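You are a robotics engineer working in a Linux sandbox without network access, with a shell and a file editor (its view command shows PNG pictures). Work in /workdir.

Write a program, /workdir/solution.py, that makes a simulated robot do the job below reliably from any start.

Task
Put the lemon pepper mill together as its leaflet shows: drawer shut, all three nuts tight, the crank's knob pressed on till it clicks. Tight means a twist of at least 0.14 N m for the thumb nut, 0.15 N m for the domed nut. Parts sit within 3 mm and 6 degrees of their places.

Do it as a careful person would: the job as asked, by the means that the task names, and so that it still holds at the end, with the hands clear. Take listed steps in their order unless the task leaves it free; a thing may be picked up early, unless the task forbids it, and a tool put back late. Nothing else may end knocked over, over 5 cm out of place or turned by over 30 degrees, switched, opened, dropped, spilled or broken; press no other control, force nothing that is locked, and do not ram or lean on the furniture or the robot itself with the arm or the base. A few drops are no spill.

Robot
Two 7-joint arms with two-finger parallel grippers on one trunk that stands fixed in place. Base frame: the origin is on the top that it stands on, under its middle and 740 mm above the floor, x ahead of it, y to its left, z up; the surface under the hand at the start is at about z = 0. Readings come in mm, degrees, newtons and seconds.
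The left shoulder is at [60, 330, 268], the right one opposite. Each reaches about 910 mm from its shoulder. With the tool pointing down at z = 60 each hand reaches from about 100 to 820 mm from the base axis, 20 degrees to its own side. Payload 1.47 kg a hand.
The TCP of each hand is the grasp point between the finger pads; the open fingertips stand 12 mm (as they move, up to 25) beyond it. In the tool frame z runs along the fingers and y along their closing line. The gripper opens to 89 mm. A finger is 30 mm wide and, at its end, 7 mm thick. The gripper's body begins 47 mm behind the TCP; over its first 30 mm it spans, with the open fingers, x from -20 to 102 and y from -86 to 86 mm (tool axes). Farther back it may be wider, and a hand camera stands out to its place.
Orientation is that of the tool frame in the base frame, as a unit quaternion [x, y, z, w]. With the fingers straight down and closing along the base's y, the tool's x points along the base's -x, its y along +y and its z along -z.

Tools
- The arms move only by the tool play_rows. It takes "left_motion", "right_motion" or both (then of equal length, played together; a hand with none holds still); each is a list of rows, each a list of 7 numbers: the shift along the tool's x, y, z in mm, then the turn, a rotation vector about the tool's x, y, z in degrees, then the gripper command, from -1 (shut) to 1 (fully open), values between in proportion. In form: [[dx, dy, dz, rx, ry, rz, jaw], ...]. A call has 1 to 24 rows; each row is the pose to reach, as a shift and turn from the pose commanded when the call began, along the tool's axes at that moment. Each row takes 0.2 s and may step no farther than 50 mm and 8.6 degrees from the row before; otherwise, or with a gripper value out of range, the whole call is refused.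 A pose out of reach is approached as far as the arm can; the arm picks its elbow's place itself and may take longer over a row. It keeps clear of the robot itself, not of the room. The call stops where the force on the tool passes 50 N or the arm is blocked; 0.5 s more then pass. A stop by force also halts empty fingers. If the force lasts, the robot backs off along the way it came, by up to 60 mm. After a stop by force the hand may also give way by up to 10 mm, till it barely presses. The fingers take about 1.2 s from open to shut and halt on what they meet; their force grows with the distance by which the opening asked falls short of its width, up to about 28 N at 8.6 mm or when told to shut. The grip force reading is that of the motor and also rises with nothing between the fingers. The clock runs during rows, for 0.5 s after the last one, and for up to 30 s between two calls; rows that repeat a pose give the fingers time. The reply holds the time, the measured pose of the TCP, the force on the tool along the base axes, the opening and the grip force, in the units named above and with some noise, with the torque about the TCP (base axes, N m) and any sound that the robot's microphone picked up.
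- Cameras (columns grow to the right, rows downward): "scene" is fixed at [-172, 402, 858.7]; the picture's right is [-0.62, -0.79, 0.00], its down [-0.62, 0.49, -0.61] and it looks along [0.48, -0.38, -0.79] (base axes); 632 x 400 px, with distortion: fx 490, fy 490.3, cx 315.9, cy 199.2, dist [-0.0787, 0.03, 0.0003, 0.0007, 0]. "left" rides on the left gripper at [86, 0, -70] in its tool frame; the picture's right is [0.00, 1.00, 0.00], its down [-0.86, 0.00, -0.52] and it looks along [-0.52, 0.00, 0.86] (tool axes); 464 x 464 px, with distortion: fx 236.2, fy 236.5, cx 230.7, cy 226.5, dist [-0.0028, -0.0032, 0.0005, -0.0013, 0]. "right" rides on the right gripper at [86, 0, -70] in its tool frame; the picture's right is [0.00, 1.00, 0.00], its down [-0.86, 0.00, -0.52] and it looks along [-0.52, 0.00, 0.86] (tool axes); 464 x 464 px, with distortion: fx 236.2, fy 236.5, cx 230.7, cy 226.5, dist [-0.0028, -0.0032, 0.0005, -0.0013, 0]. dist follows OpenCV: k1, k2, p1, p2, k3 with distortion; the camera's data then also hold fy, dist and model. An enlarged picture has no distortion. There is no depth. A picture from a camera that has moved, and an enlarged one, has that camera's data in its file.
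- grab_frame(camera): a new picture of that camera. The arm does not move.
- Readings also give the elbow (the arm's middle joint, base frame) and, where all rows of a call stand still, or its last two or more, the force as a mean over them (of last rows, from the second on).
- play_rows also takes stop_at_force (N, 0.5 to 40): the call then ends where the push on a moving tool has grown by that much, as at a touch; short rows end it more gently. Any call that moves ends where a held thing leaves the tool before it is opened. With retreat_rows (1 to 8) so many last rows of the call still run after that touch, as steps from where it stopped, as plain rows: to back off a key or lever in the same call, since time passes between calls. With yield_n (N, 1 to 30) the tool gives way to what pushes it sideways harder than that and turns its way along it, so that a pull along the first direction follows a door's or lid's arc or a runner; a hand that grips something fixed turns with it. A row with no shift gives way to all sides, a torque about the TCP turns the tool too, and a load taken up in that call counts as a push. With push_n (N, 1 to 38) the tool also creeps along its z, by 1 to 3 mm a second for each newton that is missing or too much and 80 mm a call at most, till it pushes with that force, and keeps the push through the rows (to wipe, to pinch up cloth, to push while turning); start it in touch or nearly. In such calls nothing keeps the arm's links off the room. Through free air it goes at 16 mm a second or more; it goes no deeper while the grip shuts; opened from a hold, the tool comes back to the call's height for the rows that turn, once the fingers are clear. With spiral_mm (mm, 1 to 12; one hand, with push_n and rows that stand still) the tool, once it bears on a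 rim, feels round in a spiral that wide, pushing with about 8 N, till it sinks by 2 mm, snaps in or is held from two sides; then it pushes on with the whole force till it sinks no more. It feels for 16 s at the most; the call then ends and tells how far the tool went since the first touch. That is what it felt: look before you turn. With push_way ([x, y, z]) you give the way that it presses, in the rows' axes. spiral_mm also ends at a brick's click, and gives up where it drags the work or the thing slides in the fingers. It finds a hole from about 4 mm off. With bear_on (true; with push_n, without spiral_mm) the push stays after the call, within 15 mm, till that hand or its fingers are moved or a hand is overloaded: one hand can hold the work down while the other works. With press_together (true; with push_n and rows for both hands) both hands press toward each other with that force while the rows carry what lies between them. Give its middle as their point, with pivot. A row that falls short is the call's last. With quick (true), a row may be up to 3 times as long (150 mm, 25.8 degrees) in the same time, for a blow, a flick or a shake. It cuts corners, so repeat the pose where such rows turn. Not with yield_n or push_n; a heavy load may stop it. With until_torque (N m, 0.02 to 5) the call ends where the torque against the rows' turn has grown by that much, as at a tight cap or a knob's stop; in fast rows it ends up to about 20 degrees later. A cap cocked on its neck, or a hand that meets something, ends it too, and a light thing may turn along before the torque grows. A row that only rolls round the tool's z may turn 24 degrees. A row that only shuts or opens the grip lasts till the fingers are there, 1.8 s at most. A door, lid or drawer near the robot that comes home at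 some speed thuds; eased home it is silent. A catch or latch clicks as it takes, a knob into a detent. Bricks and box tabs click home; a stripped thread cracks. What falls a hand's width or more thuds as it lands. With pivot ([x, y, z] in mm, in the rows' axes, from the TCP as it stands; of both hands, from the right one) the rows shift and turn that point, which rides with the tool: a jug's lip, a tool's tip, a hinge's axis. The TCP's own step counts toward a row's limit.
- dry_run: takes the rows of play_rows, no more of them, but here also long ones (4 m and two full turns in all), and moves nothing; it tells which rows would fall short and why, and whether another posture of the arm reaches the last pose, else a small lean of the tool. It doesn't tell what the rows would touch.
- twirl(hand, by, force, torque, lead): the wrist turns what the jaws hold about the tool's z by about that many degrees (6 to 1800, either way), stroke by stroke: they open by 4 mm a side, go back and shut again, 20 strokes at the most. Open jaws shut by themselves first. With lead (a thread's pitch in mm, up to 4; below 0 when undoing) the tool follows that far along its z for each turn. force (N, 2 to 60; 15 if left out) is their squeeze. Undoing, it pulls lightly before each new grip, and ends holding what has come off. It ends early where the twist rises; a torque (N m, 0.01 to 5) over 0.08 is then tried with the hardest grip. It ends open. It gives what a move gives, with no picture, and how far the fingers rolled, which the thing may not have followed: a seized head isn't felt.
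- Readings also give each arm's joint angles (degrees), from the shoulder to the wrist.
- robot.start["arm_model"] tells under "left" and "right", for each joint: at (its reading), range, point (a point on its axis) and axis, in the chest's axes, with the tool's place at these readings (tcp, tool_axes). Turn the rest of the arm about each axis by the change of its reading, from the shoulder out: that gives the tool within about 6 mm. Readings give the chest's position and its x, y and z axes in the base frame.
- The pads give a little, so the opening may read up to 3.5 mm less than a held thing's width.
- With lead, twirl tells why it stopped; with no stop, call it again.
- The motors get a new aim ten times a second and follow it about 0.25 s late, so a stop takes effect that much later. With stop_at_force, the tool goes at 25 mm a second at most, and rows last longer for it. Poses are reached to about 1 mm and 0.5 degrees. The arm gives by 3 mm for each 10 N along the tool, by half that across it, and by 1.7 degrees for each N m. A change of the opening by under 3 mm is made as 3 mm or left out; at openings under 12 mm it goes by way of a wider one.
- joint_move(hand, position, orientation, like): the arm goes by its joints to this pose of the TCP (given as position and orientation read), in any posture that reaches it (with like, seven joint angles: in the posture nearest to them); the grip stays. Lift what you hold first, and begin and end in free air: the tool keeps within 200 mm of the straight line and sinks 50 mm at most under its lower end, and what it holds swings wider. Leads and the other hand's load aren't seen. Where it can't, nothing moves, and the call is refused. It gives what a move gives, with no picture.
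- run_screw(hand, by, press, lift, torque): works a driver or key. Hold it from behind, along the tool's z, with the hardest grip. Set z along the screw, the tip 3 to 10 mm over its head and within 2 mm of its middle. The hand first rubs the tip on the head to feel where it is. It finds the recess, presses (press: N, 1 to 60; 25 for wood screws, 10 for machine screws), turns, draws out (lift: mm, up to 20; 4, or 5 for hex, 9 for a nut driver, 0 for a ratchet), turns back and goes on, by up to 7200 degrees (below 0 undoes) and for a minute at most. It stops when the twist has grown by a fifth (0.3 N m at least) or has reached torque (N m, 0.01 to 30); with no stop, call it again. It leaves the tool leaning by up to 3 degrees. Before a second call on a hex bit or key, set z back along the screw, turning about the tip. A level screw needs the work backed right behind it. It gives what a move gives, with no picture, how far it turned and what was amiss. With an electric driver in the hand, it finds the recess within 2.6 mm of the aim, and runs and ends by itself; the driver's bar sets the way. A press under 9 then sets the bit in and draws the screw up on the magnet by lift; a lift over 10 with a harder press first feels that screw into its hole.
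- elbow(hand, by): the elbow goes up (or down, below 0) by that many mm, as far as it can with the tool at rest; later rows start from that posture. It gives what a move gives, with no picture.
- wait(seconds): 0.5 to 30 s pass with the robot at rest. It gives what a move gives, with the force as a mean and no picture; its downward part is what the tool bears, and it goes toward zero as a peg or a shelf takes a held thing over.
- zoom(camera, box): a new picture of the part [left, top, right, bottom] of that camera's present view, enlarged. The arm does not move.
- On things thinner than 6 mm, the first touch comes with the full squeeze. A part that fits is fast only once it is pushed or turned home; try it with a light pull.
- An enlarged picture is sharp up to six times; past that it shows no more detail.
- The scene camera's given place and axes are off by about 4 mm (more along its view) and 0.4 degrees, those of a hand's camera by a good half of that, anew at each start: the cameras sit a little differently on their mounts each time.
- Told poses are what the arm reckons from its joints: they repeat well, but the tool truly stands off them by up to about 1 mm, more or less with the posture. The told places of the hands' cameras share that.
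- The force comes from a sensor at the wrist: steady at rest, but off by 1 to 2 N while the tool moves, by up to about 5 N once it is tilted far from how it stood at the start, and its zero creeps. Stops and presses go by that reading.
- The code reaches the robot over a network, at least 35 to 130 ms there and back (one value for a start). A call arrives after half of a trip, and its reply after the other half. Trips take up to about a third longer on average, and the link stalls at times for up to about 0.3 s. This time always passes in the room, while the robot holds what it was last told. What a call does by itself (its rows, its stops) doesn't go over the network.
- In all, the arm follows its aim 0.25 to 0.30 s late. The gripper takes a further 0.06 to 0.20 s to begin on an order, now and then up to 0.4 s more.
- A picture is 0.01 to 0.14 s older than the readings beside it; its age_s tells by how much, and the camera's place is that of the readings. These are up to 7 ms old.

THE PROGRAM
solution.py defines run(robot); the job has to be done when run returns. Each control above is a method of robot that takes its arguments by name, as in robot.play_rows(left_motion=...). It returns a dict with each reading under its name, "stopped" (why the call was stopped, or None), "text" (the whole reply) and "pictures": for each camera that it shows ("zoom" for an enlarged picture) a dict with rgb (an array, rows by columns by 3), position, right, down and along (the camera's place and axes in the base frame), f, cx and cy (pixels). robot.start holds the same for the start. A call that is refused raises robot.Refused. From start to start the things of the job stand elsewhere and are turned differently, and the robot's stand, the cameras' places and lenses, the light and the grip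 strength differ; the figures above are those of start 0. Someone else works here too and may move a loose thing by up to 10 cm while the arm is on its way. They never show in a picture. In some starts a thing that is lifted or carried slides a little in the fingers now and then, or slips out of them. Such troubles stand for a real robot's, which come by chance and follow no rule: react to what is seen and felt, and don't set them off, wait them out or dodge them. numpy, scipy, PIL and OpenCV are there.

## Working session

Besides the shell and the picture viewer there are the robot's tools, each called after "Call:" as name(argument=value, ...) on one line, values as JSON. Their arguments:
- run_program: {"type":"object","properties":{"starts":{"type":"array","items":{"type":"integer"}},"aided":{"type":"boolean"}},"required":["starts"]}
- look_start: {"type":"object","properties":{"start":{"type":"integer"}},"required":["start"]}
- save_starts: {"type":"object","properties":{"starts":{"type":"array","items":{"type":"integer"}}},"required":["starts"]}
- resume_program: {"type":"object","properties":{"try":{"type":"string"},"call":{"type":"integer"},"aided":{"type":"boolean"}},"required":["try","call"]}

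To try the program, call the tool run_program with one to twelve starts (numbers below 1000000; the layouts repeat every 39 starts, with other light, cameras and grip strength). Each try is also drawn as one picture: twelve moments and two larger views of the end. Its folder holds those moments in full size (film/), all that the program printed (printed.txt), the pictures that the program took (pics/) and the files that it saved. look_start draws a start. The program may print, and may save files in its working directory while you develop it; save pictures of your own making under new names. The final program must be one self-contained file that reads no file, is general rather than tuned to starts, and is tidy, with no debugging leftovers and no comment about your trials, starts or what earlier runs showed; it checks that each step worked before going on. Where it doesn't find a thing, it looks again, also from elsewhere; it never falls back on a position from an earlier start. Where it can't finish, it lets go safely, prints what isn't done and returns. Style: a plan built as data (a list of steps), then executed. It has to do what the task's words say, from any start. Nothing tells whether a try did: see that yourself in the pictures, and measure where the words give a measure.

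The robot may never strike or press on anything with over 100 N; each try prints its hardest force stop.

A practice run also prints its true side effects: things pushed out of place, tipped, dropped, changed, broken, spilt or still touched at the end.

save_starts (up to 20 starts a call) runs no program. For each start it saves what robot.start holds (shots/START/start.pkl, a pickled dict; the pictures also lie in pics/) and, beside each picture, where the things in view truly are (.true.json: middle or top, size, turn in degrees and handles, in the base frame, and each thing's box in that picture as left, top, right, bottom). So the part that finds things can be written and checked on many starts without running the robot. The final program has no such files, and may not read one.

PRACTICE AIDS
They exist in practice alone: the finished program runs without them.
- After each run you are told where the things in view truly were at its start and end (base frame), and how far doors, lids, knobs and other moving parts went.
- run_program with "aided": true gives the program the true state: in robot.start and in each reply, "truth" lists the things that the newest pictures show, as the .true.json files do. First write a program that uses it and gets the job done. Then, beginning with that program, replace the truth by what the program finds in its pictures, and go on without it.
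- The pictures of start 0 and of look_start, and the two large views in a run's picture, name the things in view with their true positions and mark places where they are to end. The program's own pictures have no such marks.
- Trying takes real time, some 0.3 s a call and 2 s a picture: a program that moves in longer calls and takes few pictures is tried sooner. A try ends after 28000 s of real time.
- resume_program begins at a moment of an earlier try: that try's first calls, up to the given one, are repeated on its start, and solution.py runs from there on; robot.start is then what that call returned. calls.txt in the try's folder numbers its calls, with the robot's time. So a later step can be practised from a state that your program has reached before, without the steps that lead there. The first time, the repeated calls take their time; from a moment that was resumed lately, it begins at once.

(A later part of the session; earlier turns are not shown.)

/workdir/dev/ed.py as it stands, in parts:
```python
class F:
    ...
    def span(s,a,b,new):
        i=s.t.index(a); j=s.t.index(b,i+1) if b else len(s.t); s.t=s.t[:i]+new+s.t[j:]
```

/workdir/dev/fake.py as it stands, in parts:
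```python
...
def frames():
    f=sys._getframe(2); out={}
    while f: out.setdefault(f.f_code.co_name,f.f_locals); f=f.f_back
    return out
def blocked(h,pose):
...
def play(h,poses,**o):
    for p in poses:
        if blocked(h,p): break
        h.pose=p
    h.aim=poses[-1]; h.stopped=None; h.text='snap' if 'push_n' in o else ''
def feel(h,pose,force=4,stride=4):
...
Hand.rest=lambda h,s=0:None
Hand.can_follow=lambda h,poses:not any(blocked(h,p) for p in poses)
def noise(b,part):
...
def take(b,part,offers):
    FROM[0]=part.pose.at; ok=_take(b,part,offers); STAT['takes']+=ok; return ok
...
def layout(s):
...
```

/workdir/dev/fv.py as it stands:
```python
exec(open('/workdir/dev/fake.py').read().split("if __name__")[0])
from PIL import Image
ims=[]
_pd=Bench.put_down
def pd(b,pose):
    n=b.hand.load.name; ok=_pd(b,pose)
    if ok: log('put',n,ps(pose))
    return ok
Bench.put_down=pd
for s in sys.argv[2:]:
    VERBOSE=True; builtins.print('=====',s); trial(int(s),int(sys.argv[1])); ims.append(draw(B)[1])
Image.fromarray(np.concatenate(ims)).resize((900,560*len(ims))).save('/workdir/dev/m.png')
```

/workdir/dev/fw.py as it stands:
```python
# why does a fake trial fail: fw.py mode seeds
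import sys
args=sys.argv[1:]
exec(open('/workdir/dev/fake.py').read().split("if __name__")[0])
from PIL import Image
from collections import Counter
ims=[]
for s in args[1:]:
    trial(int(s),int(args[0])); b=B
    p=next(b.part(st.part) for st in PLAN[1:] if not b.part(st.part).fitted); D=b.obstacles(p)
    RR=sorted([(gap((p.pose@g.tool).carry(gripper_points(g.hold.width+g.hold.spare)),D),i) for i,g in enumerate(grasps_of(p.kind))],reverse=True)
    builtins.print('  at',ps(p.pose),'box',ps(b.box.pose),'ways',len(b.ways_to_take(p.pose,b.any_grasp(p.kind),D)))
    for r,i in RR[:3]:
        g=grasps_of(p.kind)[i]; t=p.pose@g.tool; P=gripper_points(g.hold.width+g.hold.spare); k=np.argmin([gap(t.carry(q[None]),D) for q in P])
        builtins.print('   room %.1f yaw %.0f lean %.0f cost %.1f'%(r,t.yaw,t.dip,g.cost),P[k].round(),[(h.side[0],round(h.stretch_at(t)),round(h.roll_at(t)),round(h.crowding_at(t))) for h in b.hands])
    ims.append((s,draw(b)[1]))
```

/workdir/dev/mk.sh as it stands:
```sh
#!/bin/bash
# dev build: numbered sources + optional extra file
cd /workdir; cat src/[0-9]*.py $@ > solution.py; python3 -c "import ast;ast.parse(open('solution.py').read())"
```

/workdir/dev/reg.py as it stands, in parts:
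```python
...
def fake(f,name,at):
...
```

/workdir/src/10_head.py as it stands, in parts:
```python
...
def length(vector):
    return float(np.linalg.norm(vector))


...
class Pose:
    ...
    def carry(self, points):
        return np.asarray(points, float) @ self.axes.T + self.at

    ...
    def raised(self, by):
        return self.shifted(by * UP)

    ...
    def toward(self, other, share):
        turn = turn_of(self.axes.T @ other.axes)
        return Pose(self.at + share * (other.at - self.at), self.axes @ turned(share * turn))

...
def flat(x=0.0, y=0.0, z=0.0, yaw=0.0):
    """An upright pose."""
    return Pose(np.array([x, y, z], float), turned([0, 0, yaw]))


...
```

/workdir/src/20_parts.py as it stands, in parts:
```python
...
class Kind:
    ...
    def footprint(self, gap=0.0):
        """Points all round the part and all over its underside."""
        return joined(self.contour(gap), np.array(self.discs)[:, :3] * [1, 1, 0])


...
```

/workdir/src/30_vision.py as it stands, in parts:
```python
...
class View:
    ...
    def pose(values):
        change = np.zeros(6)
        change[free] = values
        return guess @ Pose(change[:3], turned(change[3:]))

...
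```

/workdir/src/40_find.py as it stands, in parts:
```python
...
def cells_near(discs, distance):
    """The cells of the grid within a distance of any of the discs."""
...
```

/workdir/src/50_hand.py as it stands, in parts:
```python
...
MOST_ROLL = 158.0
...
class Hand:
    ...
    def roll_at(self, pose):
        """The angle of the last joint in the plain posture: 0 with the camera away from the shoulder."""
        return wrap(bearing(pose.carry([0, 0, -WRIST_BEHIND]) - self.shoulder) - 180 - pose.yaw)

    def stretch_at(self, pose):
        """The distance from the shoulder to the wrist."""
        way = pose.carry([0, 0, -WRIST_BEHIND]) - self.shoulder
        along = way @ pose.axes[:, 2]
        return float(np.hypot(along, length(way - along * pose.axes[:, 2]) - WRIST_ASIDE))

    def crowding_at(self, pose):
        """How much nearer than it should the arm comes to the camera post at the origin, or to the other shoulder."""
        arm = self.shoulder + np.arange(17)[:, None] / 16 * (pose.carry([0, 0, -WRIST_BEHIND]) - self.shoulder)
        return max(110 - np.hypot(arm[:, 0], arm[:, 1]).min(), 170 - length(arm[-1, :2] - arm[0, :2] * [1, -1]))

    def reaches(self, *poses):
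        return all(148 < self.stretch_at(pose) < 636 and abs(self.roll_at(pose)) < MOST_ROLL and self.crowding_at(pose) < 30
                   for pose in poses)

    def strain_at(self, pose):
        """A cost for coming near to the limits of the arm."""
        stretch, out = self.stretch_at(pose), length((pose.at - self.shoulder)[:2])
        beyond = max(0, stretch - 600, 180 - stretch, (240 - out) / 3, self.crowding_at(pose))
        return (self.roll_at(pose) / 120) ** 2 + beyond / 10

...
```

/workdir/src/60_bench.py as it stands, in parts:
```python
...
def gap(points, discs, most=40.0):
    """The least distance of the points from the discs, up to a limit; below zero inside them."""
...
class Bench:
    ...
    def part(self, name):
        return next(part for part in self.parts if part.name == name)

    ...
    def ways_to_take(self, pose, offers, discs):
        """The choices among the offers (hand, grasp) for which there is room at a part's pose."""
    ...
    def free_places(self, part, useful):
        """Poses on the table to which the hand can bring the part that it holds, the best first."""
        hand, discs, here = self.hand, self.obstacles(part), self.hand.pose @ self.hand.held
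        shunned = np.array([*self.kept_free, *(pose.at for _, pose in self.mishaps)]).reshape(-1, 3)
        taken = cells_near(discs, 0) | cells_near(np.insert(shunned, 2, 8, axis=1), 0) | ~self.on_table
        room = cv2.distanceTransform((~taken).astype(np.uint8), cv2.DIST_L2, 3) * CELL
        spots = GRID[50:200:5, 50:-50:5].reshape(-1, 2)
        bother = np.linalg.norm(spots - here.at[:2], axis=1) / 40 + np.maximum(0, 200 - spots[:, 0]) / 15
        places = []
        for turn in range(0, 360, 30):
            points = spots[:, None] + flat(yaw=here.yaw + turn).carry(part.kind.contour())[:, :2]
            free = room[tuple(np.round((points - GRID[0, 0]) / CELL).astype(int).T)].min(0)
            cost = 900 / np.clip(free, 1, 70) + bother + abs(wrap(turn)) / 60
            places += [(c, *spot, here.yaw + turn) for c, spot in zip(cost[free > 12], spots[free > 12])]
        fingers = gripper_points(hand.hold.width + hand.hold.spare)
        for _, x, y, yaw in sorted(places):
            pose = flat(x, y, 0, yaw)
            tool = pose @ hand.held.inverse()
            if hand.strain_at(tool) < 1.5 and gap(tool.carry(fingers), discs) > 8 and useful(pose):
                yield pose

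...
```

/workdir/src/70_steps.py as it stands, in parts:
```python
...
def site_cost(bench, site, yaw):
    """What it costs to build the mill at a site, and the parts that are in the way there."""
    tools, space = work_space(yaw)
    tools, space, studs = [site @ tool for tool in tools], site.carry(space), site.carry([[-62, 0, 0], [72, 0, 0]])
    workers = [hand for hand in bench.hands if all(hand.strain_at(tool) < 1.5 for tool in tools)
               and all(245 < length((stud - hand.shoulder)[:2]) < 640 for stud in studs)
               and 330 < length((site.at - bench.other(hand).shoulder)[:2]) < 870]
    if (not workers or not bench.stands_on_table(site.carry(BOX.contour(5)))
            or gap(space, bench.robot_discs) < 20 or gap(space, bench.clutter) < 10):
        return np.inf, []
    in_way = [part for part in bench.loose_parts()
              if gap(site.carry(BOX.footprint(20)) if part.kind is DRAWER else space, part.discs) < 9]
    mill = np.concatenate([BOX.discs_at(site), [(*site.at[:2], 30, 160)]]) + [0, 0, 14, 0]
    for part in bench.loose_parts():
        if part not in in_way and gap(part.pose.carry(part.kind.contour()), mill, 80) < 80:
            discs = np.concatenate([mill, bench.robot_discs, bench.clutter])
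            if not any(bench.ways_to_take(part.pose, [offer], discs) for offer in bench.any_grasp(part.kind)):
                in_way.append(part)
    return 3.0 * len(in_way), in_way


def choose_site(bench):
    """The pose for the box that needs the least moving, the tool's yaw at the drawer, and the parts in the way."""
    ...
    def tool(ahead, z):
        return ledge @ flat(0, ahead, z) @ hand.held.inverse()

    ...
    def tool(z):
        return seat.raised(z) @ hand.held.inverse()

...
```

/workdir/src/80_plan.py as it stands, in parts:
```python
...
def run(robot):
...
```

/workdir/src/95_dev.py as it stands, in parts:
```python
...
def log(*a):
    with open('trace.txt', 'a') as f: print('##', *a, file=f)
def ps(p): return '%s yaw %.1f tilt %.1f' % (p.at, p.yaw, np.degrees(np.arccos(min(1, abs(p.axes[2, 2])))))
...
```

```bash
cd /workdir && python3 - <<'EOF'
s=open('/workdir/dev/fake.py').read()
s=s.replace("        if blocked(h,p): break\n","        if blocked(h,p):\n            log('BLOCKED',h.side,blocked(h,p),ps(p),'stretch %.0f roll %.0f'%(h.stretch_at(p),h.roll_at(p)),'from',ps(h.aim),list(frames())[:6]); break\n")
open('/workdir/dev/fake.py','w').write(s)
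EOF
export OMP_NUM_THREADS=1 OPENBLAS_NUM_THREADS=1; python3 dev/fv.py 0 12 9 2>&1 | grep -B1 "BLOCKED\|=====" | cut -c1-260 | awk '!s[$0]++' | head -14;  python3 dev/fv.py 2 201 219 2>&1 | grep -B2 "BLOCKED\|=====" | cut -c1-260 | awk '!s[$0]++' | head -24
```

```text
===== 12
--
## height 1.4210854715202004e-14 True
## BLOCKED right post [  82.49 -186.64   61.96] yaw -60.7 tilt 28.9 stretch 187 roll -21 from [ 100.95 -186.42   63.85] yaw -67.9 tilt 28.7 ['follow', 'move', 'travel', 'go_to_best', 'take', 'take_anyhow']
## TROUBLE set the collar on the right arm fell short of its pose
## BLOCKED right post [  99.1  -182.     72.63] yaw -67.9 tilt 28.7 stretch 197 roll -21 from [ 100.95 -186.42   63.85] yaw -67.9 tilt 28.7 ['back_off', 'draw_back', 'free_hands', 'recover', 'carry_out', 'trial']
## BLOCKED right post [  97.89 -184.69   62.54] yaw -64.6 tilt 29.9 stretch 194 roll -22 from [ 100.03 -184.21   68.24] yaw -67.9 tilt 28.7 ['follow', 'move', 'travel', 'go_to_best', 'take', 'take_anyhow']
## BLOCKED right post [  98.67 -183.13   61.38] yaw -64.6 tilt 30.0 stretch 196 roll -22 from [ 114.18 -167.49   94.91] yaw -72.5 tilt 29.8 ['follow', 'move', 'travel', 'go_to_best', 'take', 'take_anyhow']
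## BLOCKED right post [  98.73 -183.11   59.63] yaw -64.6 tilt 30.0 stretch 196 roll -22 from [ 115.1  -165.54   93.47] yaw -72.5 tilt 30.0 ['follow', 'move', 'travel', 'go_to_best', 'take', 'take_anyhow']
## BLOCKED right post [  98.74 -183.11   57.14] yaw -64.6 tilt 30.0 stretch 195 roll -22 from [ 115.17 -165.51   91.36] yaw -72.5 tilt 30.0 ['follow', 'move', 'travel', 'go_to_best', 'take', 'take_anyhow']
## BLOCKED right post [  98.74 -183.11   56.26] yaw -64.6 tilt 30.0 stretch 195 roll -22 from [ 115.17 -165.51   88.37] yaw -72.5 tilt 30.0 ['follow', 'move', 'travel', 'go_to_best', 'take', 'take_anyhow']
## BLOCKED right post [  98.74 -183.11   56.26] yaw -64.6 tilt 30.0 stretch 195 roll -22 from [ 115.17 -165.51   87.32] yaw -72.5 tilt 30.0 ['follow', 'move', 'travel', 'go_to_best', 'take', 'take_anyhow']
12 FAIL collar 0 gaps box 99 robot 61 clutter 99 [ 299.36 -247.8     0.  ] yaw -139.0 tilt 0.0 []
===== 9
===== 201
--
Trying to set the collar on: the camera cannot be brought over the collar.
## TROUBLE set the collar on the camera cannot be brought over the collar
## BLOCKED left reach [236.27  89.26  48.99] yaw 127.3 tilt 55.0 stretch 139 roll -3 from [248.68  72.97  34.65] yaw 127.3 tilt 55.0 ['back_off', 'draw_back', 'free_hands', 'recover', 'carry_out', 'trial']
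## BLOCKED left reach [238.75  86.    70.85] yaw 127.3 tilt 55.0 stretch 130 roll -3 from [238.75  86.    46.12] yaw 127.3 tilt 55.0 ['follow', 'move', 'withdraw', 'park', 'use', 'go_to_best']
Trying to set the collar on: the left arm fell short of its pose.
## TROUBLE set the collar on the left arm fell short of its pose
## BLOCKED left reach [236.27  89.26  48.99] yaw 127.3 tilt 55.0 stretch 139 roll -3 from [238.75  86.    46.12] yaw 127.3 tilt 55.0 ['back_off', 'draw_back', 'free_hands', 'recover', 'carry_out', 'trial']
## BLOCKED left reach [238.75  86.    70.17] yaw 127.3 tilt 55.0 stretch 130 roll -3 from [238.75  86.    46.12] yaw 127.3 tilt 55.0 ['follow', 'move', 'withdraw', 'park', 'use', 'go_to_best']
## BLOCKED left reach [238.75  86.    78.55] yaw 127.3 tilt 55.0 stretch 123 roll -3 from [238.75  86.    46.12] yaw 127.3 tilt 55.0 ['follow', 'move', 'withdraw', 'park', 'use', 'go_to_best']
## BLOCKED left reach [238.75  86.    78.39] yaw 127.3 tilt 55.0 stretch 123 roll -3 from [238.75  86.    46.12] yaw 127.3 tilt 55.0 ['follow', 'move', 'withdraw', 'park', 'use', 'go_to_best']
201 FAIL collar 0 gaps box 84 robot 99 clutter 99 [ 22.98 155.13   0.  ] yaw 169.3 tilt 0.0 ['moved shaft [260. 523.]', 'drop collar 1 [344.  81.]']
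===== 219
Trying to set the ring burr in: the camera cannot be brought over the ring burr.
## TROUBLE set the ring burr in the camera cannot be brought over the ring burr
## BLOCKED left reach [144.15 651.88  67.34] yaw -94.9 tilt 55.0 stretch 138 roll -24 from [144.85 660.04  61.6 ] yaw -94.9 tilt 55.0 ['back_off', 'draw_back', 'free_hands', 'recover', 'carry_out', 'trial']
## BLOCKED left reach [144.5  655.96  88.78] yaw -94.9 tilt 55.0 stretch 128 roll -23 from [144.5  655.96  64.47] yaw -94.9 tilt 55.0 ['follow', 'move', 'withdraw', 'park', 'use', 'go_to_best']
Trying to set the ring burr in: the left arm fell short of its pose.
## TROUBLE set the ring burr in the left arm fell short of its pose
## BLOCKED left reach [144.15 651.88  67.34] yaw -94.9 tilt 55.0 stretch 138 roll -24 from [144.5  655.96  64.47] yaw -94.9 tilt 55.0 ['back_off', 'draw_back', 'free_hands', 'recover', 'carry_out', 'trial']
## BLOCKED left reach [144.5  655.96  99.4 ] yaw -94.9 tilt 55.0 stretch 122 roll -23 from [144.5  655.96  64.47] yaw -94.9 tilt 55.0 ['follow', 'move', 'withdraw', 'park', 'use', 'go_to_best']
## BLOCKED left reach [144.5  655.96  98.72] yaw -94.9 tilt 55.0 stretch 122 roll -23 from [144.5  655.96  64.47] yaw -94.9 tilt 55.0 ['follow', 'move', 'withdraw', 'park', 'use', 'go_to_best']
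```

```bash
cd /workdir && cat > /tmp/e1.py <<'EOF'
import sys
sys.path.insert(0,'dev'); from ed import F
with F('50') as f:
    f.span('''    def reaches(self, *poses):''','''    def strain_at''','''    def reaches(self, *poses):
        """Whether the arm can come to these poses, and rise from them."""
        return all(self.stretch_at(pose) < 636 and abs(self.roll_at(pose)) < MOST_ROLL and self.crowding_at(pose) < 30
                   and all(self.stretch_at(pose.raised(by)) > 148 for by in (0, 70, 140)) for pose in poses)

''')
with F('60') as f:
    f.rep('''            if hand.strain_at(tool) < 1.5 and gap(tool.carry(fingers), discs) > 8 and useful(pose):
''','''            if (hand.strain_at(tool) < 1.5 and hand.reaches(tool @ flat(z=-45)) and gap(tool.carry(fingers), discs) > 8
                    and useful(pose)):
''')
s=open('/workdir/dev/fake.py').read()
s=s.replace("Hand.can_follow=lambda h,poses:not any(blocked(h,p) for p in poses)","Hand.can_follow=lambda h,poses:not any(blocked(h,a.toward(b,t)) for a,b in zip([h.aim]+poses,poses) for t in np.linspace(0,1,2+int(length(b.at-a.at)/20))[1:])")
open('/workdir/dev/fake.py','w').write(s)
EOF
python3 /tmp/e1.py && dev/mk.sh
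export OMP_NUM_THREADS=1 OPENBLAS_NUM_THREADS=1; (python3 dev/fv.py 0 12 2>&1 | grep -i "collar\|ok\|FAIL" | cut -c1-260; python3 dev/fw.py 2 201 219 217 225 202) > /tmp/a.txt 2>&1 &
cat > /tmp/t52.py <<'EOF'
exec(open('/workdir/dev/fake.py').read().split("if __name__")[0])
rng=np.random.default_rng(0); DROP=False; EV=[]; STAT=dict(swings=0,takes=0)
b=layout(7)
import cProfile,pstats
cProfile.run('choose_site(b)','/tmp/p'); pstats.Stats('/tmp/p').sort_stats('cumtime').print_stats(14)
EOF
python3 /tmp/t52.py | tail -22 | cut -c1-130; wait; cat /tmp/a.txt | cut -c1-220
```

```text
         10211024 function calls (10171570 primitive calls) in 46.808 seconds

   Ordered by: cumulative time
   List reduced from 120 to 14 due to restriction <14>

   ncalls  tottime  percall  cumtime  percall filename:lineno(function)
        1    0.000    0.000   46.809   46.809 {built-in method builtins.exec}
        1    0.001    0.001   46.809   46.809 <string>:1(<module>)
        1    0.030    0.030   46.808   46.808 <string>:1561(choose_site)
     4002    0.094    0.000   44.955    0.011 <string>:1540(site_cost)
  825/545    0.017    0.000   42.314    0.078 {built-in method builtins.any}
   113831    0.077    0.000   41.975    0.000 <string>:1556(<genexpr>)
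   115555    0.225    0.000   41.970    0.000 <string>:1338(ways_to_take)
    23986   33.609    0.001   38.864    0.002 <string>:922(gap)
    47972    2.379    0.000    4.875    0.000 <string>:915(discs_about)
165141/125967    0.065    0.000    4.381    0.000 {built-in method builtins.all}
   115566    0.084    0.000    3.970    0.000 <string>:762(reaches)
   250557    0.119    0.000    3.853    0.000 <string>:764(<genexpr>)
   303223    2.834    0.000    2.834    0.000 {method 'reduce' of 'numpy.ufunc' objects}
   298852    1.165    0.000    2.807    0.000 <string>:751(stretch_at)


## take collar right (0, 0) lean 30 cost 13.4
## put collar [ 240. -240.    0.] yaw 50.0 tilt 0.0
## take collar left (0, 0) lean 0 cost 7.4
12 ok 14 3 4s 
201 ok 24 13 11s 
Traceback (most recent call last):
  File "/workdir/dev/fw.py", line 10, in <module>
    p=next(b.part(st.part) for st in PLAN[1:] if not b.part(st.part).fitted); D=b.obstacles(p)
StopIteration
```

```bash
cd /workdir && sed -i 's/    p=next(b.part(st.part) for st in PLAN\[1:\] if not b.part(st.part).fitted); D=b.obstacles(p)/    p=next((b.part(st.part) for st in PLAN[1:] if not b.part(st.part).fitted),None)\n    if p is None: continue\n    D=b.obstacles(p)/' dev/fw.py; export OMP_NUM_THREADS=1 OPENBLAS_NUM_THREADS=1; (python3 dev/fake.py 22,24,15,19,28,33,9 0 0;  python3 dev/fw.py 2 219 217 225 202) > /tmp/a.txt 2>&1 & python3 dev/fv.py 0 27 | grep "site\|take\|put\|ok\|FAIL"; wait; cut -c1-220 /tmp/a.txt
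```

```text
## site [231.  48.   0.] yaw 104.0 tilt 0.0 from [201.  78.   0.] yaw 104.0 tilt 0.0 90 ['hopper']
## take hopper left (0, 0) lean 0 cost 7.4
## put hopper [ 210. -195.    0.] yaw 177.0 tilt 0.0
## take box left (0, 36) lean 0 cost 7.3
## put box [231.  48.   0.] yaw 104.0 tilt 0.0
## take drawer right (0, 19) lean 0 cost 9.4
## take ring burr left (0, 0) lean 0 cost 7.8
## take shaft left (0, 0) lean 0 cost 7.3
## take hopper left (0, 0) lean 0 cost 7.4
## take first thumb nut left (0, 0) lean 15 cost 9.8
## put first thumb nut [ 210. -165.    0.] yaw -47.0 tilt 0.0
## take first thumb nut left (0, 0) lean 0 cost 7.3
## take second thumb nut left (0, 0) lean 0 cost 7.3
## take collar left (0, 0) lean 0 cost 7.8
## take crank left (30, 0) lean 0 cost 7.3
## take domed nut left (0, 0) lean 15 cost 28.9
## put domed nut [ 195. -135.    0.] yaw 100.0 tilt 0.0
## take domed nut left (0, 0) lean 0 cost 7.3
## take knob left (0, 0) lean 0 cost 7.3
27 ok 14 3 148s 
22 ok 13 3 5s 
24 ok 14 7 30s 
15 ok 15 3 3s 
19 ok 11 3 3s 
28 ok 15 4 3s ['Trying to set the ring burr in: the ring burr cannot be taken in the way that is needed.']
33 ok 15 7 16s 
9 ok 14 3 4s ['Trying to set the shaft in: the right arm fell short of its pose.']
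219 FAIL knob 1 gaps box 11 robot 99 clutter 99 [108.49 -56.22   0.  ] yaw 105.6 tilt 0.0 ['fell.', 'no hand can get at the knob.']
  at [236.71 401.4    0.  ] yaw -26.4 tilt 0.0 box [351.08 444.42   0.  ] yaw -132.0 tilt 0.0 ways 0
   room 18.4 yaw -131 lean -15 cost 32.5 [16. 30. 21.] [('r', 613, 31, 43), ('l', 55, -42, -225)]
   room 18.4 yaw 49 lean 15 cost 32.5 [-16. -30.  21.] [('r', 613, -149, 43), ('l', 55, 138, -225)]
   room 14.6 yaw 34 lean 15 cost 24.5 [107.  15. -80.] [('r', 632, -134, 42), ('l', 58, 163, -225)]
217 FAIL first thumb nut 1 gaps box 92 robot 99 clutter 99 [-123.89  143.2     0.  ] yaw 117.5 tilt 0.0 ['fell.', 'the first thumb nut cannot be taken in the way that is needed.']
  at [209.82 164.73   0.  ] yaw -140.5 tilt 0.0 box [324.13 315.68   0.  ] yaw 102.0 tilt 0.0 ways 265
   room 40.0 yaw -140 lean -30 cost 10.5 [-16.  19. -16.] [('r', 347, 44, 11), ('l', 180, -118, -26)]
   room 40.0 yaw -140 lean -15 cost 17.0 [-16.  19. -16.] [('r', 381, 39, -15), ('l', 157, -106, -81)]
   room 40.0 yaw 40 lean 15 cost 17.0 [-16.  19. -16.] [('r', 381, -141, -15), ('l', 157, 74, -81)]
225 FAIL domed nut 0 gaps box 12 robot 99 clutter 99 [-23.47 -80.14   0.  ] yaw 113.9 tilt 0.0 ['fell.', 'no hand can get at the domed nut.']
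  at [264.91   7.91   0.  ] yaw 37.9 tilt 0.0 box [348.35   4.53   0.  ] yaw -76.0 tilt 0.0 ways 0
   room -6.3 yaw 158 lean -15 cost 15.5 [ 93. -15. -54.] [('r', 315, 92, -60), ('l', 248, -43, -82)]
   room -6.4 yaw -22 lean 15 cost 15.5 [-58. -16. -78.] [('r', 315, -88, -60), ('l', 248, 137, -82)]
   room -6.4 yaw 8 lean 0 cost 14.0 [-16. -20. -16.] [('r', 314, -128, -109), ('l', 302, 113, -113)]
202 FAIL domed nut 1 gaps box 8 robot 99 clutter 99 [-51.84  77.71   0.  ] yaw -28.6 tilt 0.0 ['drop domed nut 1 [228. 421.]', 'no hand can get at the domed nut.']
  at [228.27 421.22   0.  ] yaw 78.4 tilt 0.0 box [287.42 493.52   0.  ] yaw 107.0 tilt 0.0 ways 0
   room 6.5 yaw 3 lean 15 cost 26.5 [-16.  30.  23.] [('r', 677, -100, 44), ('l', 54, -140, -225)]
   room 4.6 yaw 18 lean 0 cost 25.0 [-24. -17. -40.] [('r', 690, -121, -13), ('l', 108, -169, -225)]
   room 3.5 yaw 18 lean 15 cost 26.5 [107. -15. -80.] [('r', 658, -116, 53), ('l', 47, -163, -225)]
```

```bash
cd /workdir && sed -i 's/gap(part.pose.carry(part.kind.contour()), mill, 80) < 80/gap(part.pose.carry(part.kind.contour()), mill, 130) < 130/' src/70_steps.py && dev/mk.sh; export OMP_NUM_THREADS=1 OPENBLAS_NUM_THREADS=1; (python3 dev/fv.py 0 28 9 | grep -i "ring\|shaft\|BLOCK\|site";  python3 dev/fv.py 2 217 | grep "first" | head -20) > /tmp/a.txt 2>&1 & python3 dev/fv.py 0 27 | grep "site\|dome\|ok\|FAIL"; wait; cut -c1-260 /tmp/a.txt
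```

```text
## site [231.  48.   0.] yaw 104.0 tilt 0.0 from [201.  78.   0.] yaw 104.0 tilt 0.0 90 ['hopper']
## take domed nut left (0, 0) lean 15 cost 28.9
## put domed nut [ 195. -135.    0.] yaw 100.0 tilt 0.0
## take domed nut left (0, 0) lean 0 cost 7.3
27 ok 14 3 192s 
## site [351. 106.   0.] yaw -107.0 tilt 0.0 from [351. 106.   0.] yaw -107.0 tilt 0.0 90 ['knob']
## take ring burr left (0, 0) lean 15 cost 10.9
## put ring burr [210. 495.   0.] yaw -157.0 tilt 0.0
Trying to set the ring burr in: the ring burr cannot be taken in the way that is needed.
## TROUBLE set the ring burr in the ring burr cannot be taken in the way that is needed
## take ring burr left (0, 0) lean 15 cost 9.4
## put ring burr [300. 555.   0.] yaw -157.0 tilt 0.0
## take ring burr left (0, 0) lean 0 cost 7.3
## take shaft left (0, 0) lean 0 cost 7.3
## site [328. 101.   0.] yaw 135.0 tilt 0.0 from [328. 101.   0.] yaw 105.0 tilt 0.0 90 []
## take ring burr right (0, 0) lean -30 cost 11.2
## put ring burr [165. 210.   0.] yaw -159.0 tilt 0.0
## take ring burr right (0, 0) lean 0 cost 8.6
## take shaft right (0, 0) lean 15 cost 10.6
## BLOCKED right other arm [169.49 332.5   67.32] yaw 169.0 tilt 15.0 stretch 598 roll 86 from [187.11 329.07 132.82] yaw 169.0 tilt 15.0 ['follow', 'feel', 'take', 'take_anyhow', 'take_as_offered', 'bring']
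Trying to set the shaft in: the right arm fell short of its pose.
## TROUBLE set the shaft in the right arm fell short of its pose
## take shaft right (0, 0) lean -30 cost 11.2
## put shaft [195. 240.   0.] yaw -71.0 tilt 0.0
## take shaft right (0, 0) lean 0 cost 8.3
## take first thumb nut left (0, 0) lean 0 cost 7.7
Trying to set the first thumb nut on: fell.
## TROUBLE set the first thumb nut on fell
## take first thumb nut right (0, 0) lean 35 cost 14.8
## put first thumb nut [210. 165.   0.] yaw 159.5 tilt 0.0
## take first thumb nut right (0, 0) lean 0 cost 9.3
## put first thumb nut [210. 165.   0.] yaw -140.5 tilt 0.0
Trying to set the first thumb nut on: the first thumb nut cannot be taken in the way that is needed.
## TROUBLE set the first thumb nut on the first thumb nut cannot be taken in the way that is needed
## take first thumb nut right (0, 0) lean 0 cost 10.2
## put first thumb nut [210. 165.   0.] yaw -140.5 tilt 0.0
Trying to set the first thumb nut on: the first thumb nut cannot be taken in the way that is needed.
## TROUBLE set the first thumb nut on the first thumb nut cannot be taken in the way that is needed
## take first thumb nut right (0, 0) lean 0 cost 10.2
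## put first thumb nut [210. 165.   0.] yaw -140.5 tilt 0.0
Trying to set the first thumb nut on: the first thumb nut cannot be taken in the way that is needed.
## TROUBLE set the first thumb nut on the first thumb nut cannot be taken in the way that is needed
## take first thumb nut right (0, 0) lean 0 cost 10.2
## put first thumb nut [210. 165.   0.] yaw -140.5 tilt 0.0
Trying to set the first thumb nut on: the first thumb nut cannot be taken in the way that is needed.
```

```bash
cd /workdir && cat > /tmp/e1.py <<'EOF'
import sys
sys.path.insert(0,'dev'); from ed import F
with F('70') as f:
    f.rep('mill, 130) < 130','mill, 100) < 100')
with F('60') as f:
    f.rep('''        shunned = np.array([*self.kept_free, *(pose.at for _, pose in self.mishaps)]).reshape(-1, 3)
        taken = cells_near(discs, 0) | cells_near(np.insert(shunned, 2, 8, axis=1), 0) | ~self.on_table
''','''        taken = cells_near(discs, 0) | cells_near(np.insert(self.kept_free, 2, 8, axis=1), 0) | ~self.on_table
''')
    f.rep('''choice[3].cost < 5 for choice in self.ways_to_take(pose, offers, discs)))
        if not self.take(part, offers):
''','''choice[3].cost < 4 for choice in self.ways_to_take(pose, offers, discs)))
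        if not self.take(part, offers):
            self.kept_free = np.concatenate([self.kept_free, part.pose.carry(part.kind.footprint(20))])
''')
EOF
python3 /tmp/e1.py && dev/mk.sh; export OMP_NUM_THREADS=1 OPENBLAS_NUM_THREADS=1; python3 dev/fake.py 28,12,22,15,19 0 0 & python3 dev/fake.py 217, 0 2; wait
nohup nice -n 19 python3 dev/fake.py 0 156 1 > /tmp/f1.txt 2>&1 &
```

```text
28 ok 14 4 4s 
12 ok 14 3 4s 
217 ok 25 17 10s ['Trying to set the first thumb nut on: the first thumb nut cannot be taken in the way that is needed.']
22 ok 13 3 5s 
15 ok 15 3 4s 
19 ok 11 3 3s 
```

Call:
run_program(starts=[27,12,22,24,15,19,28,33], aided=true)

```text
start 27: the program ran to its end; ended at 1494 s after 1063 calls; force stops 0; side effects: none; picture: runs/053_start27/film.png
truly, at the start (base frame, mm): mill box middle [201.0, 78.0, 44.0], turned 104.0 degrees; mill drawer middle [233.0, 294.0, 20.0], turned -76.0 degrees; ring burr middle [415.0, 300.0, 14.0], turned 158.0 degrees; burr shaft middle [345.0, 319.0, 46.0], turned -69.0 degrees; copper hopper middle [337.0, 58.0, 18.0], turned -93.0 degrees; setting collar middle [150.0, -83.0, 7.0], turned -161.0 degrees; crank middle [378.0, 202.0, 12.0], turned -177.0 degrees; thumb nut middle [60.0, -129.0, 8.0], turned -47.0 degrees; thumb nut middle [465.0, -204.0, 8.0], turned 42.0 degrees; domed nut middle [98.0, -14.0, 10.0], turned 100.0 degrees; crank knob middle [334.0, -117.0, 17.0], turned 73.0 degrees; leaflet middle [588.0, 85.0, 133.0], turned -94.0 degrees; juice glass middle [350.0, -310.0, 31.0], turned -90.0 degrees; large cone middle [260.0, -360.0, 28.0], turned -90.0 degrees; spouted juice bowl middle [388.0, -425.0, 20.0], turned -90.0 degrees
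truly, at the end (base frame, mm): mill box middle [225.0, 78.0, 44.0], turned 88.0 degrees; mill drawer middle [243.0, 78.0, 28.0], turned 88.0 degrees; ring burr middle [225.0, 78.0, 70.0], turned 84.0 degrees; burr shaft middle [226.0, 79.0, 102.0], turned 165.0 degrees; copper hopper middle [226.0, 78.0, 92.0], turned -92.0 degrees; setting collar middle [225.0, 79.0, 117.0], turned -146.0 degrees; crank middle [226.0, 114.0, 137.0], turned 89.0 degrees; thumb nut middle [223.0, 16.0, 86.0], turned -88.0 degrees; thumb nut middle [227.0, 140.0, 86.0], turned 4.0 degrees; domed nut middle [226.0, 79.0, 147.0], turned -130.0 degrees; crank knob middle [227.0, 151.0, 151.0], turned 104.0 degrees

start 12: the program ran to its end; ended at 1582 s after 1148 calls; force stops 0; side effects: none; picture: runs/053_start12/film.png
truly, at the start (base frame, mm): mill box middle [347.0, -5.0, 44.0], turned -171.0 degrees; mill drawer middle [144.0, 89.0, 20.0], turned -93.0 degrees; ring burr middle [380.0, 157.0, 14.0], turned 151.0 degrees; burr shaft middle [303.0, 102.0, 46.0], turned 2.0 degrees; copper hopper middle [283.0, 257.0, 18.0], turned -104.0 degrees; setting collar middle [8.0, -196.0, 7.0], turned 110.0 degrees; crank middle [77.0, -107.0, 12.0], turned 171.0 degrees; thumb nut middle [277.0, -205.0, 8.0], turned 159.0 degrees; thumb nut middle [239.0, -113.0, 8.0], turned 58.0 degrees; domed nut middle [181.0, -160.0, 10.0], turned 25.0 degrees; crank knob middle [178.0, -22.0, 17.0], turned -117.0 degrees; leaflet middle [563.0, 34.0, 133.0], turned -90.0 degrees; juice glass middle [300.0, -360.0, 31.0], turned -90.0 degrees
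truly, at the end (base frame, mm): mill box middle [347.0, -5.0, 44.0], turned -112.0 degrees; mill drawer middle [331.0, 2.0, 28.0], turned -112.0 degrees; ring burr middle [347.0, -5.0, 70.0], turned 145.0 degrees; burr shaft middle [347.0, -6.0, 102.0], turned 145.0 degrees; copper hopper middle [348.0, -5.0, 92.0], turned -112.0 degrees; setting collar middle [347.0, -6.0, 117.0], turned 58.0 degrees; crank middle [335.0, -38.0, 137.0], turned -111.0 degrees; thumb nut middle [371.0, 52.0, 86.0], turned 166.0 degrees; thumb nut middle [324.0, -63.0, 86.0], turned 7.0 degrees; domed nut middle [347.0, -6.0, 147.0], turned -20.0 degrees; crank knob middle [322.0, -73.0, 151.0], turned -111.0 degrees
Trying to set the crank on: the right hand was stopped: stopped in row 5 (right hand): the held thing left the tool; the commanded pose is now the measured one.

start 22: the program ran to its end; ended at 1481 s after 1074 calls; force stops 0; side effects: none; picture: runs/053_start22/film.png
truly, at the start (base frame, mm): mill box middle [263.0, 285.0, 44.0], turned -123.0 degrees; mill drawer middle [191.0, 452.0, 20.0], turned -99.0 degrees; burr shaft middle [306.0, 519.0, 46.0], turned -114.0 degrees; copper hopper middle [414.0, 513.0, 18.0], turned 123.0 degrees; setting collar middle [399.0, 78.0, 7.0], turned 118.0 degrees; crank middle [164.0, 39.0, 12.0], turned 96.0 degrees; thumb nut middle [218.0, 134.0, 8.0], turned -128.0 degrees; thumb nut middle [292.0, 111.0, 8.0], turned 121.0 degrees; domed nut middle [414.0, 242.0, 10.0], turned -20.0 degrees; crank knob middle [356.0, 148.0, 17.0], turned 7.0 degrees; leaflet middle [615.0, 304.0, 133.0], turned -91.0 degrees; juice glass middle [350.0, -110.0, 31.0], turned -90.0 degrees; spouted juice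 bowl middle [388.0, -225.0, 20.0], turned -90.0 degrees; large cone middle [260.0, -160.0, 28.0], turned -90.0 degrees
truly, at the end (base frame, mm): mill box middle [385.0, 346.0, 44.0], turned -139.0 degrees; mill drawer middle [373.0, 360.0, 28.0], turned -139.0 degrees; ring burr middle [385.0, 347.0, 70.0], turned 165.0 degrees; burr shaft middle [385.0, 346.0, 102.0], turned 118.0 degrees; copper hopper middle [385.0, 346.0, 92.0], turned 42.0 degrees; setting collar middle [385.0, 346.0, 117.0], turned 145.0 degrees; crank middle [359.0, 323.0, 137.0], turned -138.0 degrees; thumb nut middle [432.0, 387.0, 86.0], turned -43.0 degrees; thumb nut middle [339.0, 305.0, 86.0], turned 110.0 degrees; domed nut middle [385.0, 346.0, 147.0], turned 131.0 degrees; crank knob middle [331.0, 298.0, 151.0], turned 32.0 degrees; leaflet middle [615.0, 304.0, 133.0], turned -91.0 degrees

start 24: the program ran to its end; ended at 4088 s after 2897 calls; force stops 0; side effects: none; picture: runs/053_start24/film.png
truly, at the start (base frame, mm): mill box middle [349.0, 385.0, 44.0], turned -72.0 degrees; mill drawer middle [157.0, 567.0, 20.0], turned 16.0 degrees; ring burr middle [0.0, 562.0, 14.0], turned -26.0 degrees; burr shaft middle [347.0, 516.0, 46.0], turned -139.0 degrees; copper hopper middle [403.0, 659.0, 18.0], turned 24.0 degrees; setting collar middle [124.0, 51.0, 7.0], turned -19.0 degrees; crank middle [341.0, 118.0, 12.0], turned 141.0 degrees; thumb nut middle [263.0, 168.0, 8.0], turned 150.0 degrees; thumb nut middle [121.0, 196.0, 8.0], turned 27.0 degrees; domed nut middle [343.0, 235.0, 10.0], turned 106.0 degrees; crank knob middle [213.0, 284.0, 17.0], turned -122.0 degrees; juice glass middle [300.0, -60.0, 31.0], turned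 -90.0 degrees; spouted juice bowl middle [338.0, -175.0, 20.0], turned -90.0 degrees; leaflet middle [543.0, 369.0, 133.0], turned -92.0 degrees; large cone middle [210.0, -110.0, 28.0], turned -90.0 degrees; leaflet middle [559.0, -325.0, 133.0], turned -90.0 degrees
truly, at the end (base frame, mm): mill box middle [348.0, 478.0, 44.0], turned -117.0 degrees; mill drawer middle [332.0, 486.0, 28.0], turned -117.0 degrees; ring burr middle [349.0, 477.0, 70.0], turned 66.0 degrees; burr shaft middle [349.0, 477.0, 102.0], turned -41.0 degrees; copper hopper middle [349.0, 478.0, 92.0], turned -117.0 degrees; setting collar middle [348.0, 477.0, 117.0], turned 104.0 degrees; crank middle [333.0, 446.0, 137.0], turned -117.0 degrees; thumb nut middle [320.0, 423.0, 86.0], turned -162.0 degrees; domed nut middle [348.0, 477.0, 147.0], turned -25.0 degrees; crank knob middle [316.0, 413.0, 151.0], turned -75.0 degrees; leaflet middle [543.0, 369.0, 133.0], turned -92.0 degrees
Trying to set the ring burr in: the knob is not where it was.
Trying to set the ring burr in: the ring burr is not where it was.
Trying to set the hopper on: the left hand was stopped: stopped in row 1 (left hand): the held thing left the tool; the commanded pose is now the measured one.
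Trying to set the first thumb nut on: the first thumb nut is not where it was.
Trying to set the first thumb nut on: the first thumb nut is nowhere to be seen.
Trying to set the first thumb nut on: the first thumb nut is nowhere to be seen.
Trying to set the second thumb nut on: the second thumb nut is not where it was.
Trying to set the second thumb nut on: the second thumb nut is nowhere to be seen.
Trying to set the second thumb nut on: the second thumb nut is nowhere to be seen.
Trying to set the second thumb nut on: the second thumb nut is nowhere to be seen.
Trying to set the second thumb nut on: the second thumb nut is not where it was.
Trying to set the second thumb nut on: the second thumb nut is not where it was.
Trying to set the second thumb nut on: the second thumb nut is not where it was.
Trying to set the knob on: the knob is not where it was.
Trying to set the knob on: the knob is not where it was.
Trying to set the knob on: the knob is not where it was.
Trying to set the knob on: the knob is not where it was.

start 15: the program ran to its end; ended at 2427 s after 1319 calls; force stops 0; side effects: none; picture: runs/053_start15/film.png
truly, at the start (base frame, mm): mill box middle [347.0, 101.0, 44.0], turned -84.0 degrees; mill drawer middle [83.0, 180.0, 20.0], turned 36.0 degrees; ring burr middle [223.0, 417.0, 14.0], turned 41.0 degrees; burr shaft middle [289.0, 229.0, 46.0], turned -97.0 degrees; copper hopper middle [375.0, 291.0, 18.0], turned 109.0 degrees; setting collar middle [87.0, -53.0, 7.0], turned 18.0 degrees; crank middle [218.0, 65.0, 12.0], turned 109.0 degrees; thumb nut middle [267.0, -44.0, 8.0], turned -60.0 degrees; thumb nut middle [403.0, -187.0, 8.0], turned -42.0 degrees; domed nut middle [406.0, -71.0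, 10.0], turned -176.0 degrees; crank knob middle [165.0, -252.0, 17.0], turned 171.0 degrees; leaflet middle [559.0, 100.0, 133.0], turned -90.0 degrees; juice glass middle [300.0, -310.0, 31.0], turned -90.0 degrees; large cone middle [210.0, -360.0, 28.0], turned -90.0 degrees
truly, at the end (base frame, mm): mill box middle [348.0, 101.0, 44.0], turned -84.0 degrees; mill drawer middle [330.0, 99.0, 28.0], turned -84.0 degrees; ring burr middle [349.0, 100.0, 81.0], turned 22.0 degrees; burr shaft middle [289.0, 229.0, 46.0], turned -97.0 degrees; copper hopper middle [375.0, 291.0, 18.0], turned 109.0 degrees; setting collar middle [87.0, -53.0, 7.0], turned 18.0 degrees; crank middle [200.0, -115.0, 12.0], turned 109.0 degrees; thumb nut middle [267.0, -44.0, 8.0], turned -60.0 degrees; thumb nut middle [403.0, -187.0, 8.0], turned -42.0 degrees; domed nut middle [406.0, -71.0, 10.0], turned -176.0 degrees; crank knob middle [165.0, -252.0, 17.0], turned 171.0 degrees; juicer base middle [281.0, -575.0, 54.0], turned -90.0 degrees; spouted juice bowl middle [338.0, -425.0, 20.0], turned -90.0 degrees; leaflet middle [559.0, -575.0, 133.0], turned -90.0 degrees; juice glass middle [300.0, -310.0, 31.0], turned -90.0 degrees; large cone middle [210.0, -360.0, 28.0], turned -90.0 degrees
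Trying to slide the drawer in: something is in the way before the box.
Trying to slide the drawer in: the drawer met something above the table.
Trying to set the ring burr in: the right hand was stopped: stopped in row 1 (right hand): the held thing left the tool; the commanded pose is now the measured one.
Trying to set the ring burr in: the ring burr is nowhere to be seen.
Trying to set the ring burr in: the ring burr is not where it was.
Trying to set the ring burr in: the ring burr is nowhere to be seen.
Trying to set the ring burr in: the ring burr is nowhere to be seen.
Trying to set the ring burr in: the ring burr is nowhere to be seen.
Trying to set the ring burr in: the ring burr is nowhere to be seen.
Trying to set the ring burr in: the ring burr is nowhere to be seen.
Not done: set the ring burr in; set the shaft in; set the hopper on; set the first thumb nut on; tighten the first thumb nut; set the second thumb nut on; tighten the second thumb nut; set the collar on; set the crank on; set the domed nut on; tighten the domed nut; turn the crank along the box; set the knob on; press the knob on; true the crank.

start 19: the program ran to its end; ended at 1455 s after 1045 calls; force stops 0; side effects: none; picture: runs/053_start19/film.png
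truly, at the start (base frame, mm): mill box middle [335.0, -168.0, 44.0], turned 24.0 degrees; mill drawer middle [244.0, 207.0, 20.0], turned -149.0 degrees; ring burr middle [195.0, 310.0, 14.0], turned -9.0 degrees; burr shaft middle [267.0, -12.0, 46.0], turned -65.0 degrees; copper hopper middle [412.0, 182.0, 18.0], turned 95.0 degrees; setting collar middle [112.0, -89.0, 7.0], turned -72.0 degrees; crank middle [121.0, 85.0, 12.0], turned -162.0 degrees; thumb nut middle [226.0, -349.0, 8.0], turned 163.0 degrees; thumb nut middle [178.0, -17.0, 8.0], turned 51.0 degrees; domed nut middle [165.0, -83.0, 10.0], turned 7.0 degrees; crank knob middle [286.0, 54.0, 17.0], turned -104.0 degrees; leaflet middle [562.0, 57.0, 133.0], turned -90.0 degrees; juice glass middle [300.0, -360.0, 31.0], turned -90.0 degrees
truly, at the end (base frame, mm): mill box middle [332.0, -168.0, 44.0], turned 23.0 degrees; mill drawer middle [340.0, -184.0, 28.0], turned 23.0 degrees; ring burr middle [333.0, -167.0, 70.0], turned -59.0 degrees; burr shaft middle [334.0, -167.0, 102.0], turned -170.0 degrees; copper hopper middle [333.0, -166.0, 92.0], turned 23.0 degrees; setting collar middle [334.0, -166.0, 117.0], turned -128.0 degrees; crank middle [366.0, -152.0, 137.0], turned 24.0 degrees; thumb nut middle [389.0, -143.0, 86.0], turned 127.0 degrees; thumb nut middle [275.0, -192.0, 86.0], turned -30.0 degrees; domed nut middle [334.0, -167.0, 147.0], turned 68.0 degrees; crank knob middle [400.0, -137.0, 151.0], turned -108.0 degrees

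start 28: the program ran to its end; ended at 1469 s after 1098 calls; force stops 0; side effects: none; picture: runs/053_start28/film.png
truly, at the start (base frame, mm): mill box middle [351.0, 106.0, 44.0], turned -107.0 degrees; mill drawer middle [217.0, 358.0, 20.0], turned 18.0 degrees; ring burr middle [160.0, 472.0, 14.0], turned -157.0 degrees; burr shaft middle [389.0, 451.0, 46.0], turned 56.0 degrees; copper hopper middle [372.0, 321.0, 18.0], turned 27.0 degrees; setting collar middle [339.0, -38.0, 7.0], turned -135.0 degrees; crank middle [143.0, 218.0, 12.0], turned -135.0 degrees; thumb nut middle [122.0, -6.0, 8.0], turned 140.0 degrees; thumb nut middle [460.0, -34.0, 8.0], turned 153.0 degrees; domed nut middle [222.0, -23.0, 10.0], turned 135.0 degrees; crank knob middle [223.0, 163.0, 17.0], turned 95.0 degrees; leaflet middle [604.0, 197.0, 133.0], turned -90.0 degrees; juice glass middle [350.0, -210.0, 31.0], turned -90.0 degrees
truly, at the end (base frame, mm): mill box middle [351.0, 106.0, 44.0], turned -107.0 degrees; mill drawer middle [334.0, 112.0, 28.0], turned -107.0 degrees; ring burr middle [351.0, 106.0, 70.0], turned 141.0 degrees; burr shaft middle [350.0, 106.0, 102.0], turned -30.0 degrees; copper hopper middle [351.0, 107.0, 92.0], turned 73.0 degrees; setting collar middle [351.0, 106.0, 117.0], turned -48.0 degrees; crank middle [341.0, 72.0, 137.0], turned -106.0 degrees; thumb nut middle [369.0, 165.0, 86.0], turned 63.0 degrees; thumb nut middle [333.0, 47.0, 86.0], turned 179.0 degrees; domed nut middle [350.0, 106.0, 147.0], turned -106.0 degrees; crank knob middle [331.0, 37.0, 151.0], turned 92.0 degrees; juicer base middle [331.0, -475.0, 54.0], turned -90.0 degrees; leaflet middle [609.0, -475.0, 133.0], turned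 -90.0 degrees; spouted juice bowl middle [388.0, -325.0, 20.0], turned -90.0 degrees; drive spindle middle [245.0, -600.0, 39.0], turned -90.0 degrees; drip coaster middle [240.0, -350.0, 8.0], turned -90.0 degrees

start 33: the program ran to its end; ended at 1697 s after 1203 calls; force stops 0; side effects: none; picture: runs/053_start33/film.png
truly, at the start (base frame, mm): mill box middle [387.0, 267.0, 44.0], turned -4.0 degrees; mill drawer middle [209.0, 467.0, 20.0], turned -98.0 degrees; ring burr middle [222.0, 186.0, 14.0], turned -20.0 degrees; burr shaft middle [480.0, 558.0, 46.0], turned 28.0 degrees; copper hopper middle [180.0, 584.0, 18.0], turned 8.0 degrees; setting collar middle [161.0, 11.0, 7.0], turned 94.0 degrees; crank middle [419.0, 159.0, 12.0], turned 178.0 degrees; thumb nut middle [270.0, 311.0, 8.0], turned 51.0 degrees; thumb nut middle [289.0, 129.0, 8.0], turned -82.0 degrees; domed nut middle [266.0, 374.0, 10.0], turned 149.0 degrees; crank knob middle [471.0, -44.0, 17.0], turned 140.0 degrees; juice glass middle [350.0, -110.0, 31.0], turned -90.0 degrees; large cone middle [260.0, -160.0, 28.0], turned -90.0 degrees; spouted juice bowl middle [388.0, -225.0, 20.0], turned -90.0 degrees; leaflet middle [611.0, 296.0, 133.0], turned -88.0 degrees; drip coaster middle [240.0, -250.0, 8.0], turned -90.0 degrees
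truly, at the end (base frame, mm): mill box middle [387.0, 328.0, 44.0], turned -154.0 degrees; mill drawer middle [380.0, 344.0, 28.0], turned -154.0 degrees; ring burr middle [387.0, 328.0, 70.0], turned 36.0 degrees; burr shaft middle [387.0, 328.0, 102.0], turned -77.0 degrees; copper hopper middle [388.0, 328.0, 92.0], turned 25.0 degrees; setting collar middle [387.0, 328.0, 117.0], turned 135.0 degrees; crank middle [356.0, 312.0, 137.0], turned -153.0 degrees; thumb nut middle [443.0, 354.0, 86.0], turned 63.0 degrees; thumb nut middle [332.0, 301.0, 86.0], turned -41.0 degrees; domed nut middle [387.0, 328.0, 147.0], turned 161.0 degrees; crank knob middle [323.0, 295.0, 151.0], turned 164.0 degrees; leaflet middle [611.0, 296.0, 133.0], turned -88.0 degrees
Trying to set the second thumb nut on: the second thumb nut is not where it was.
```

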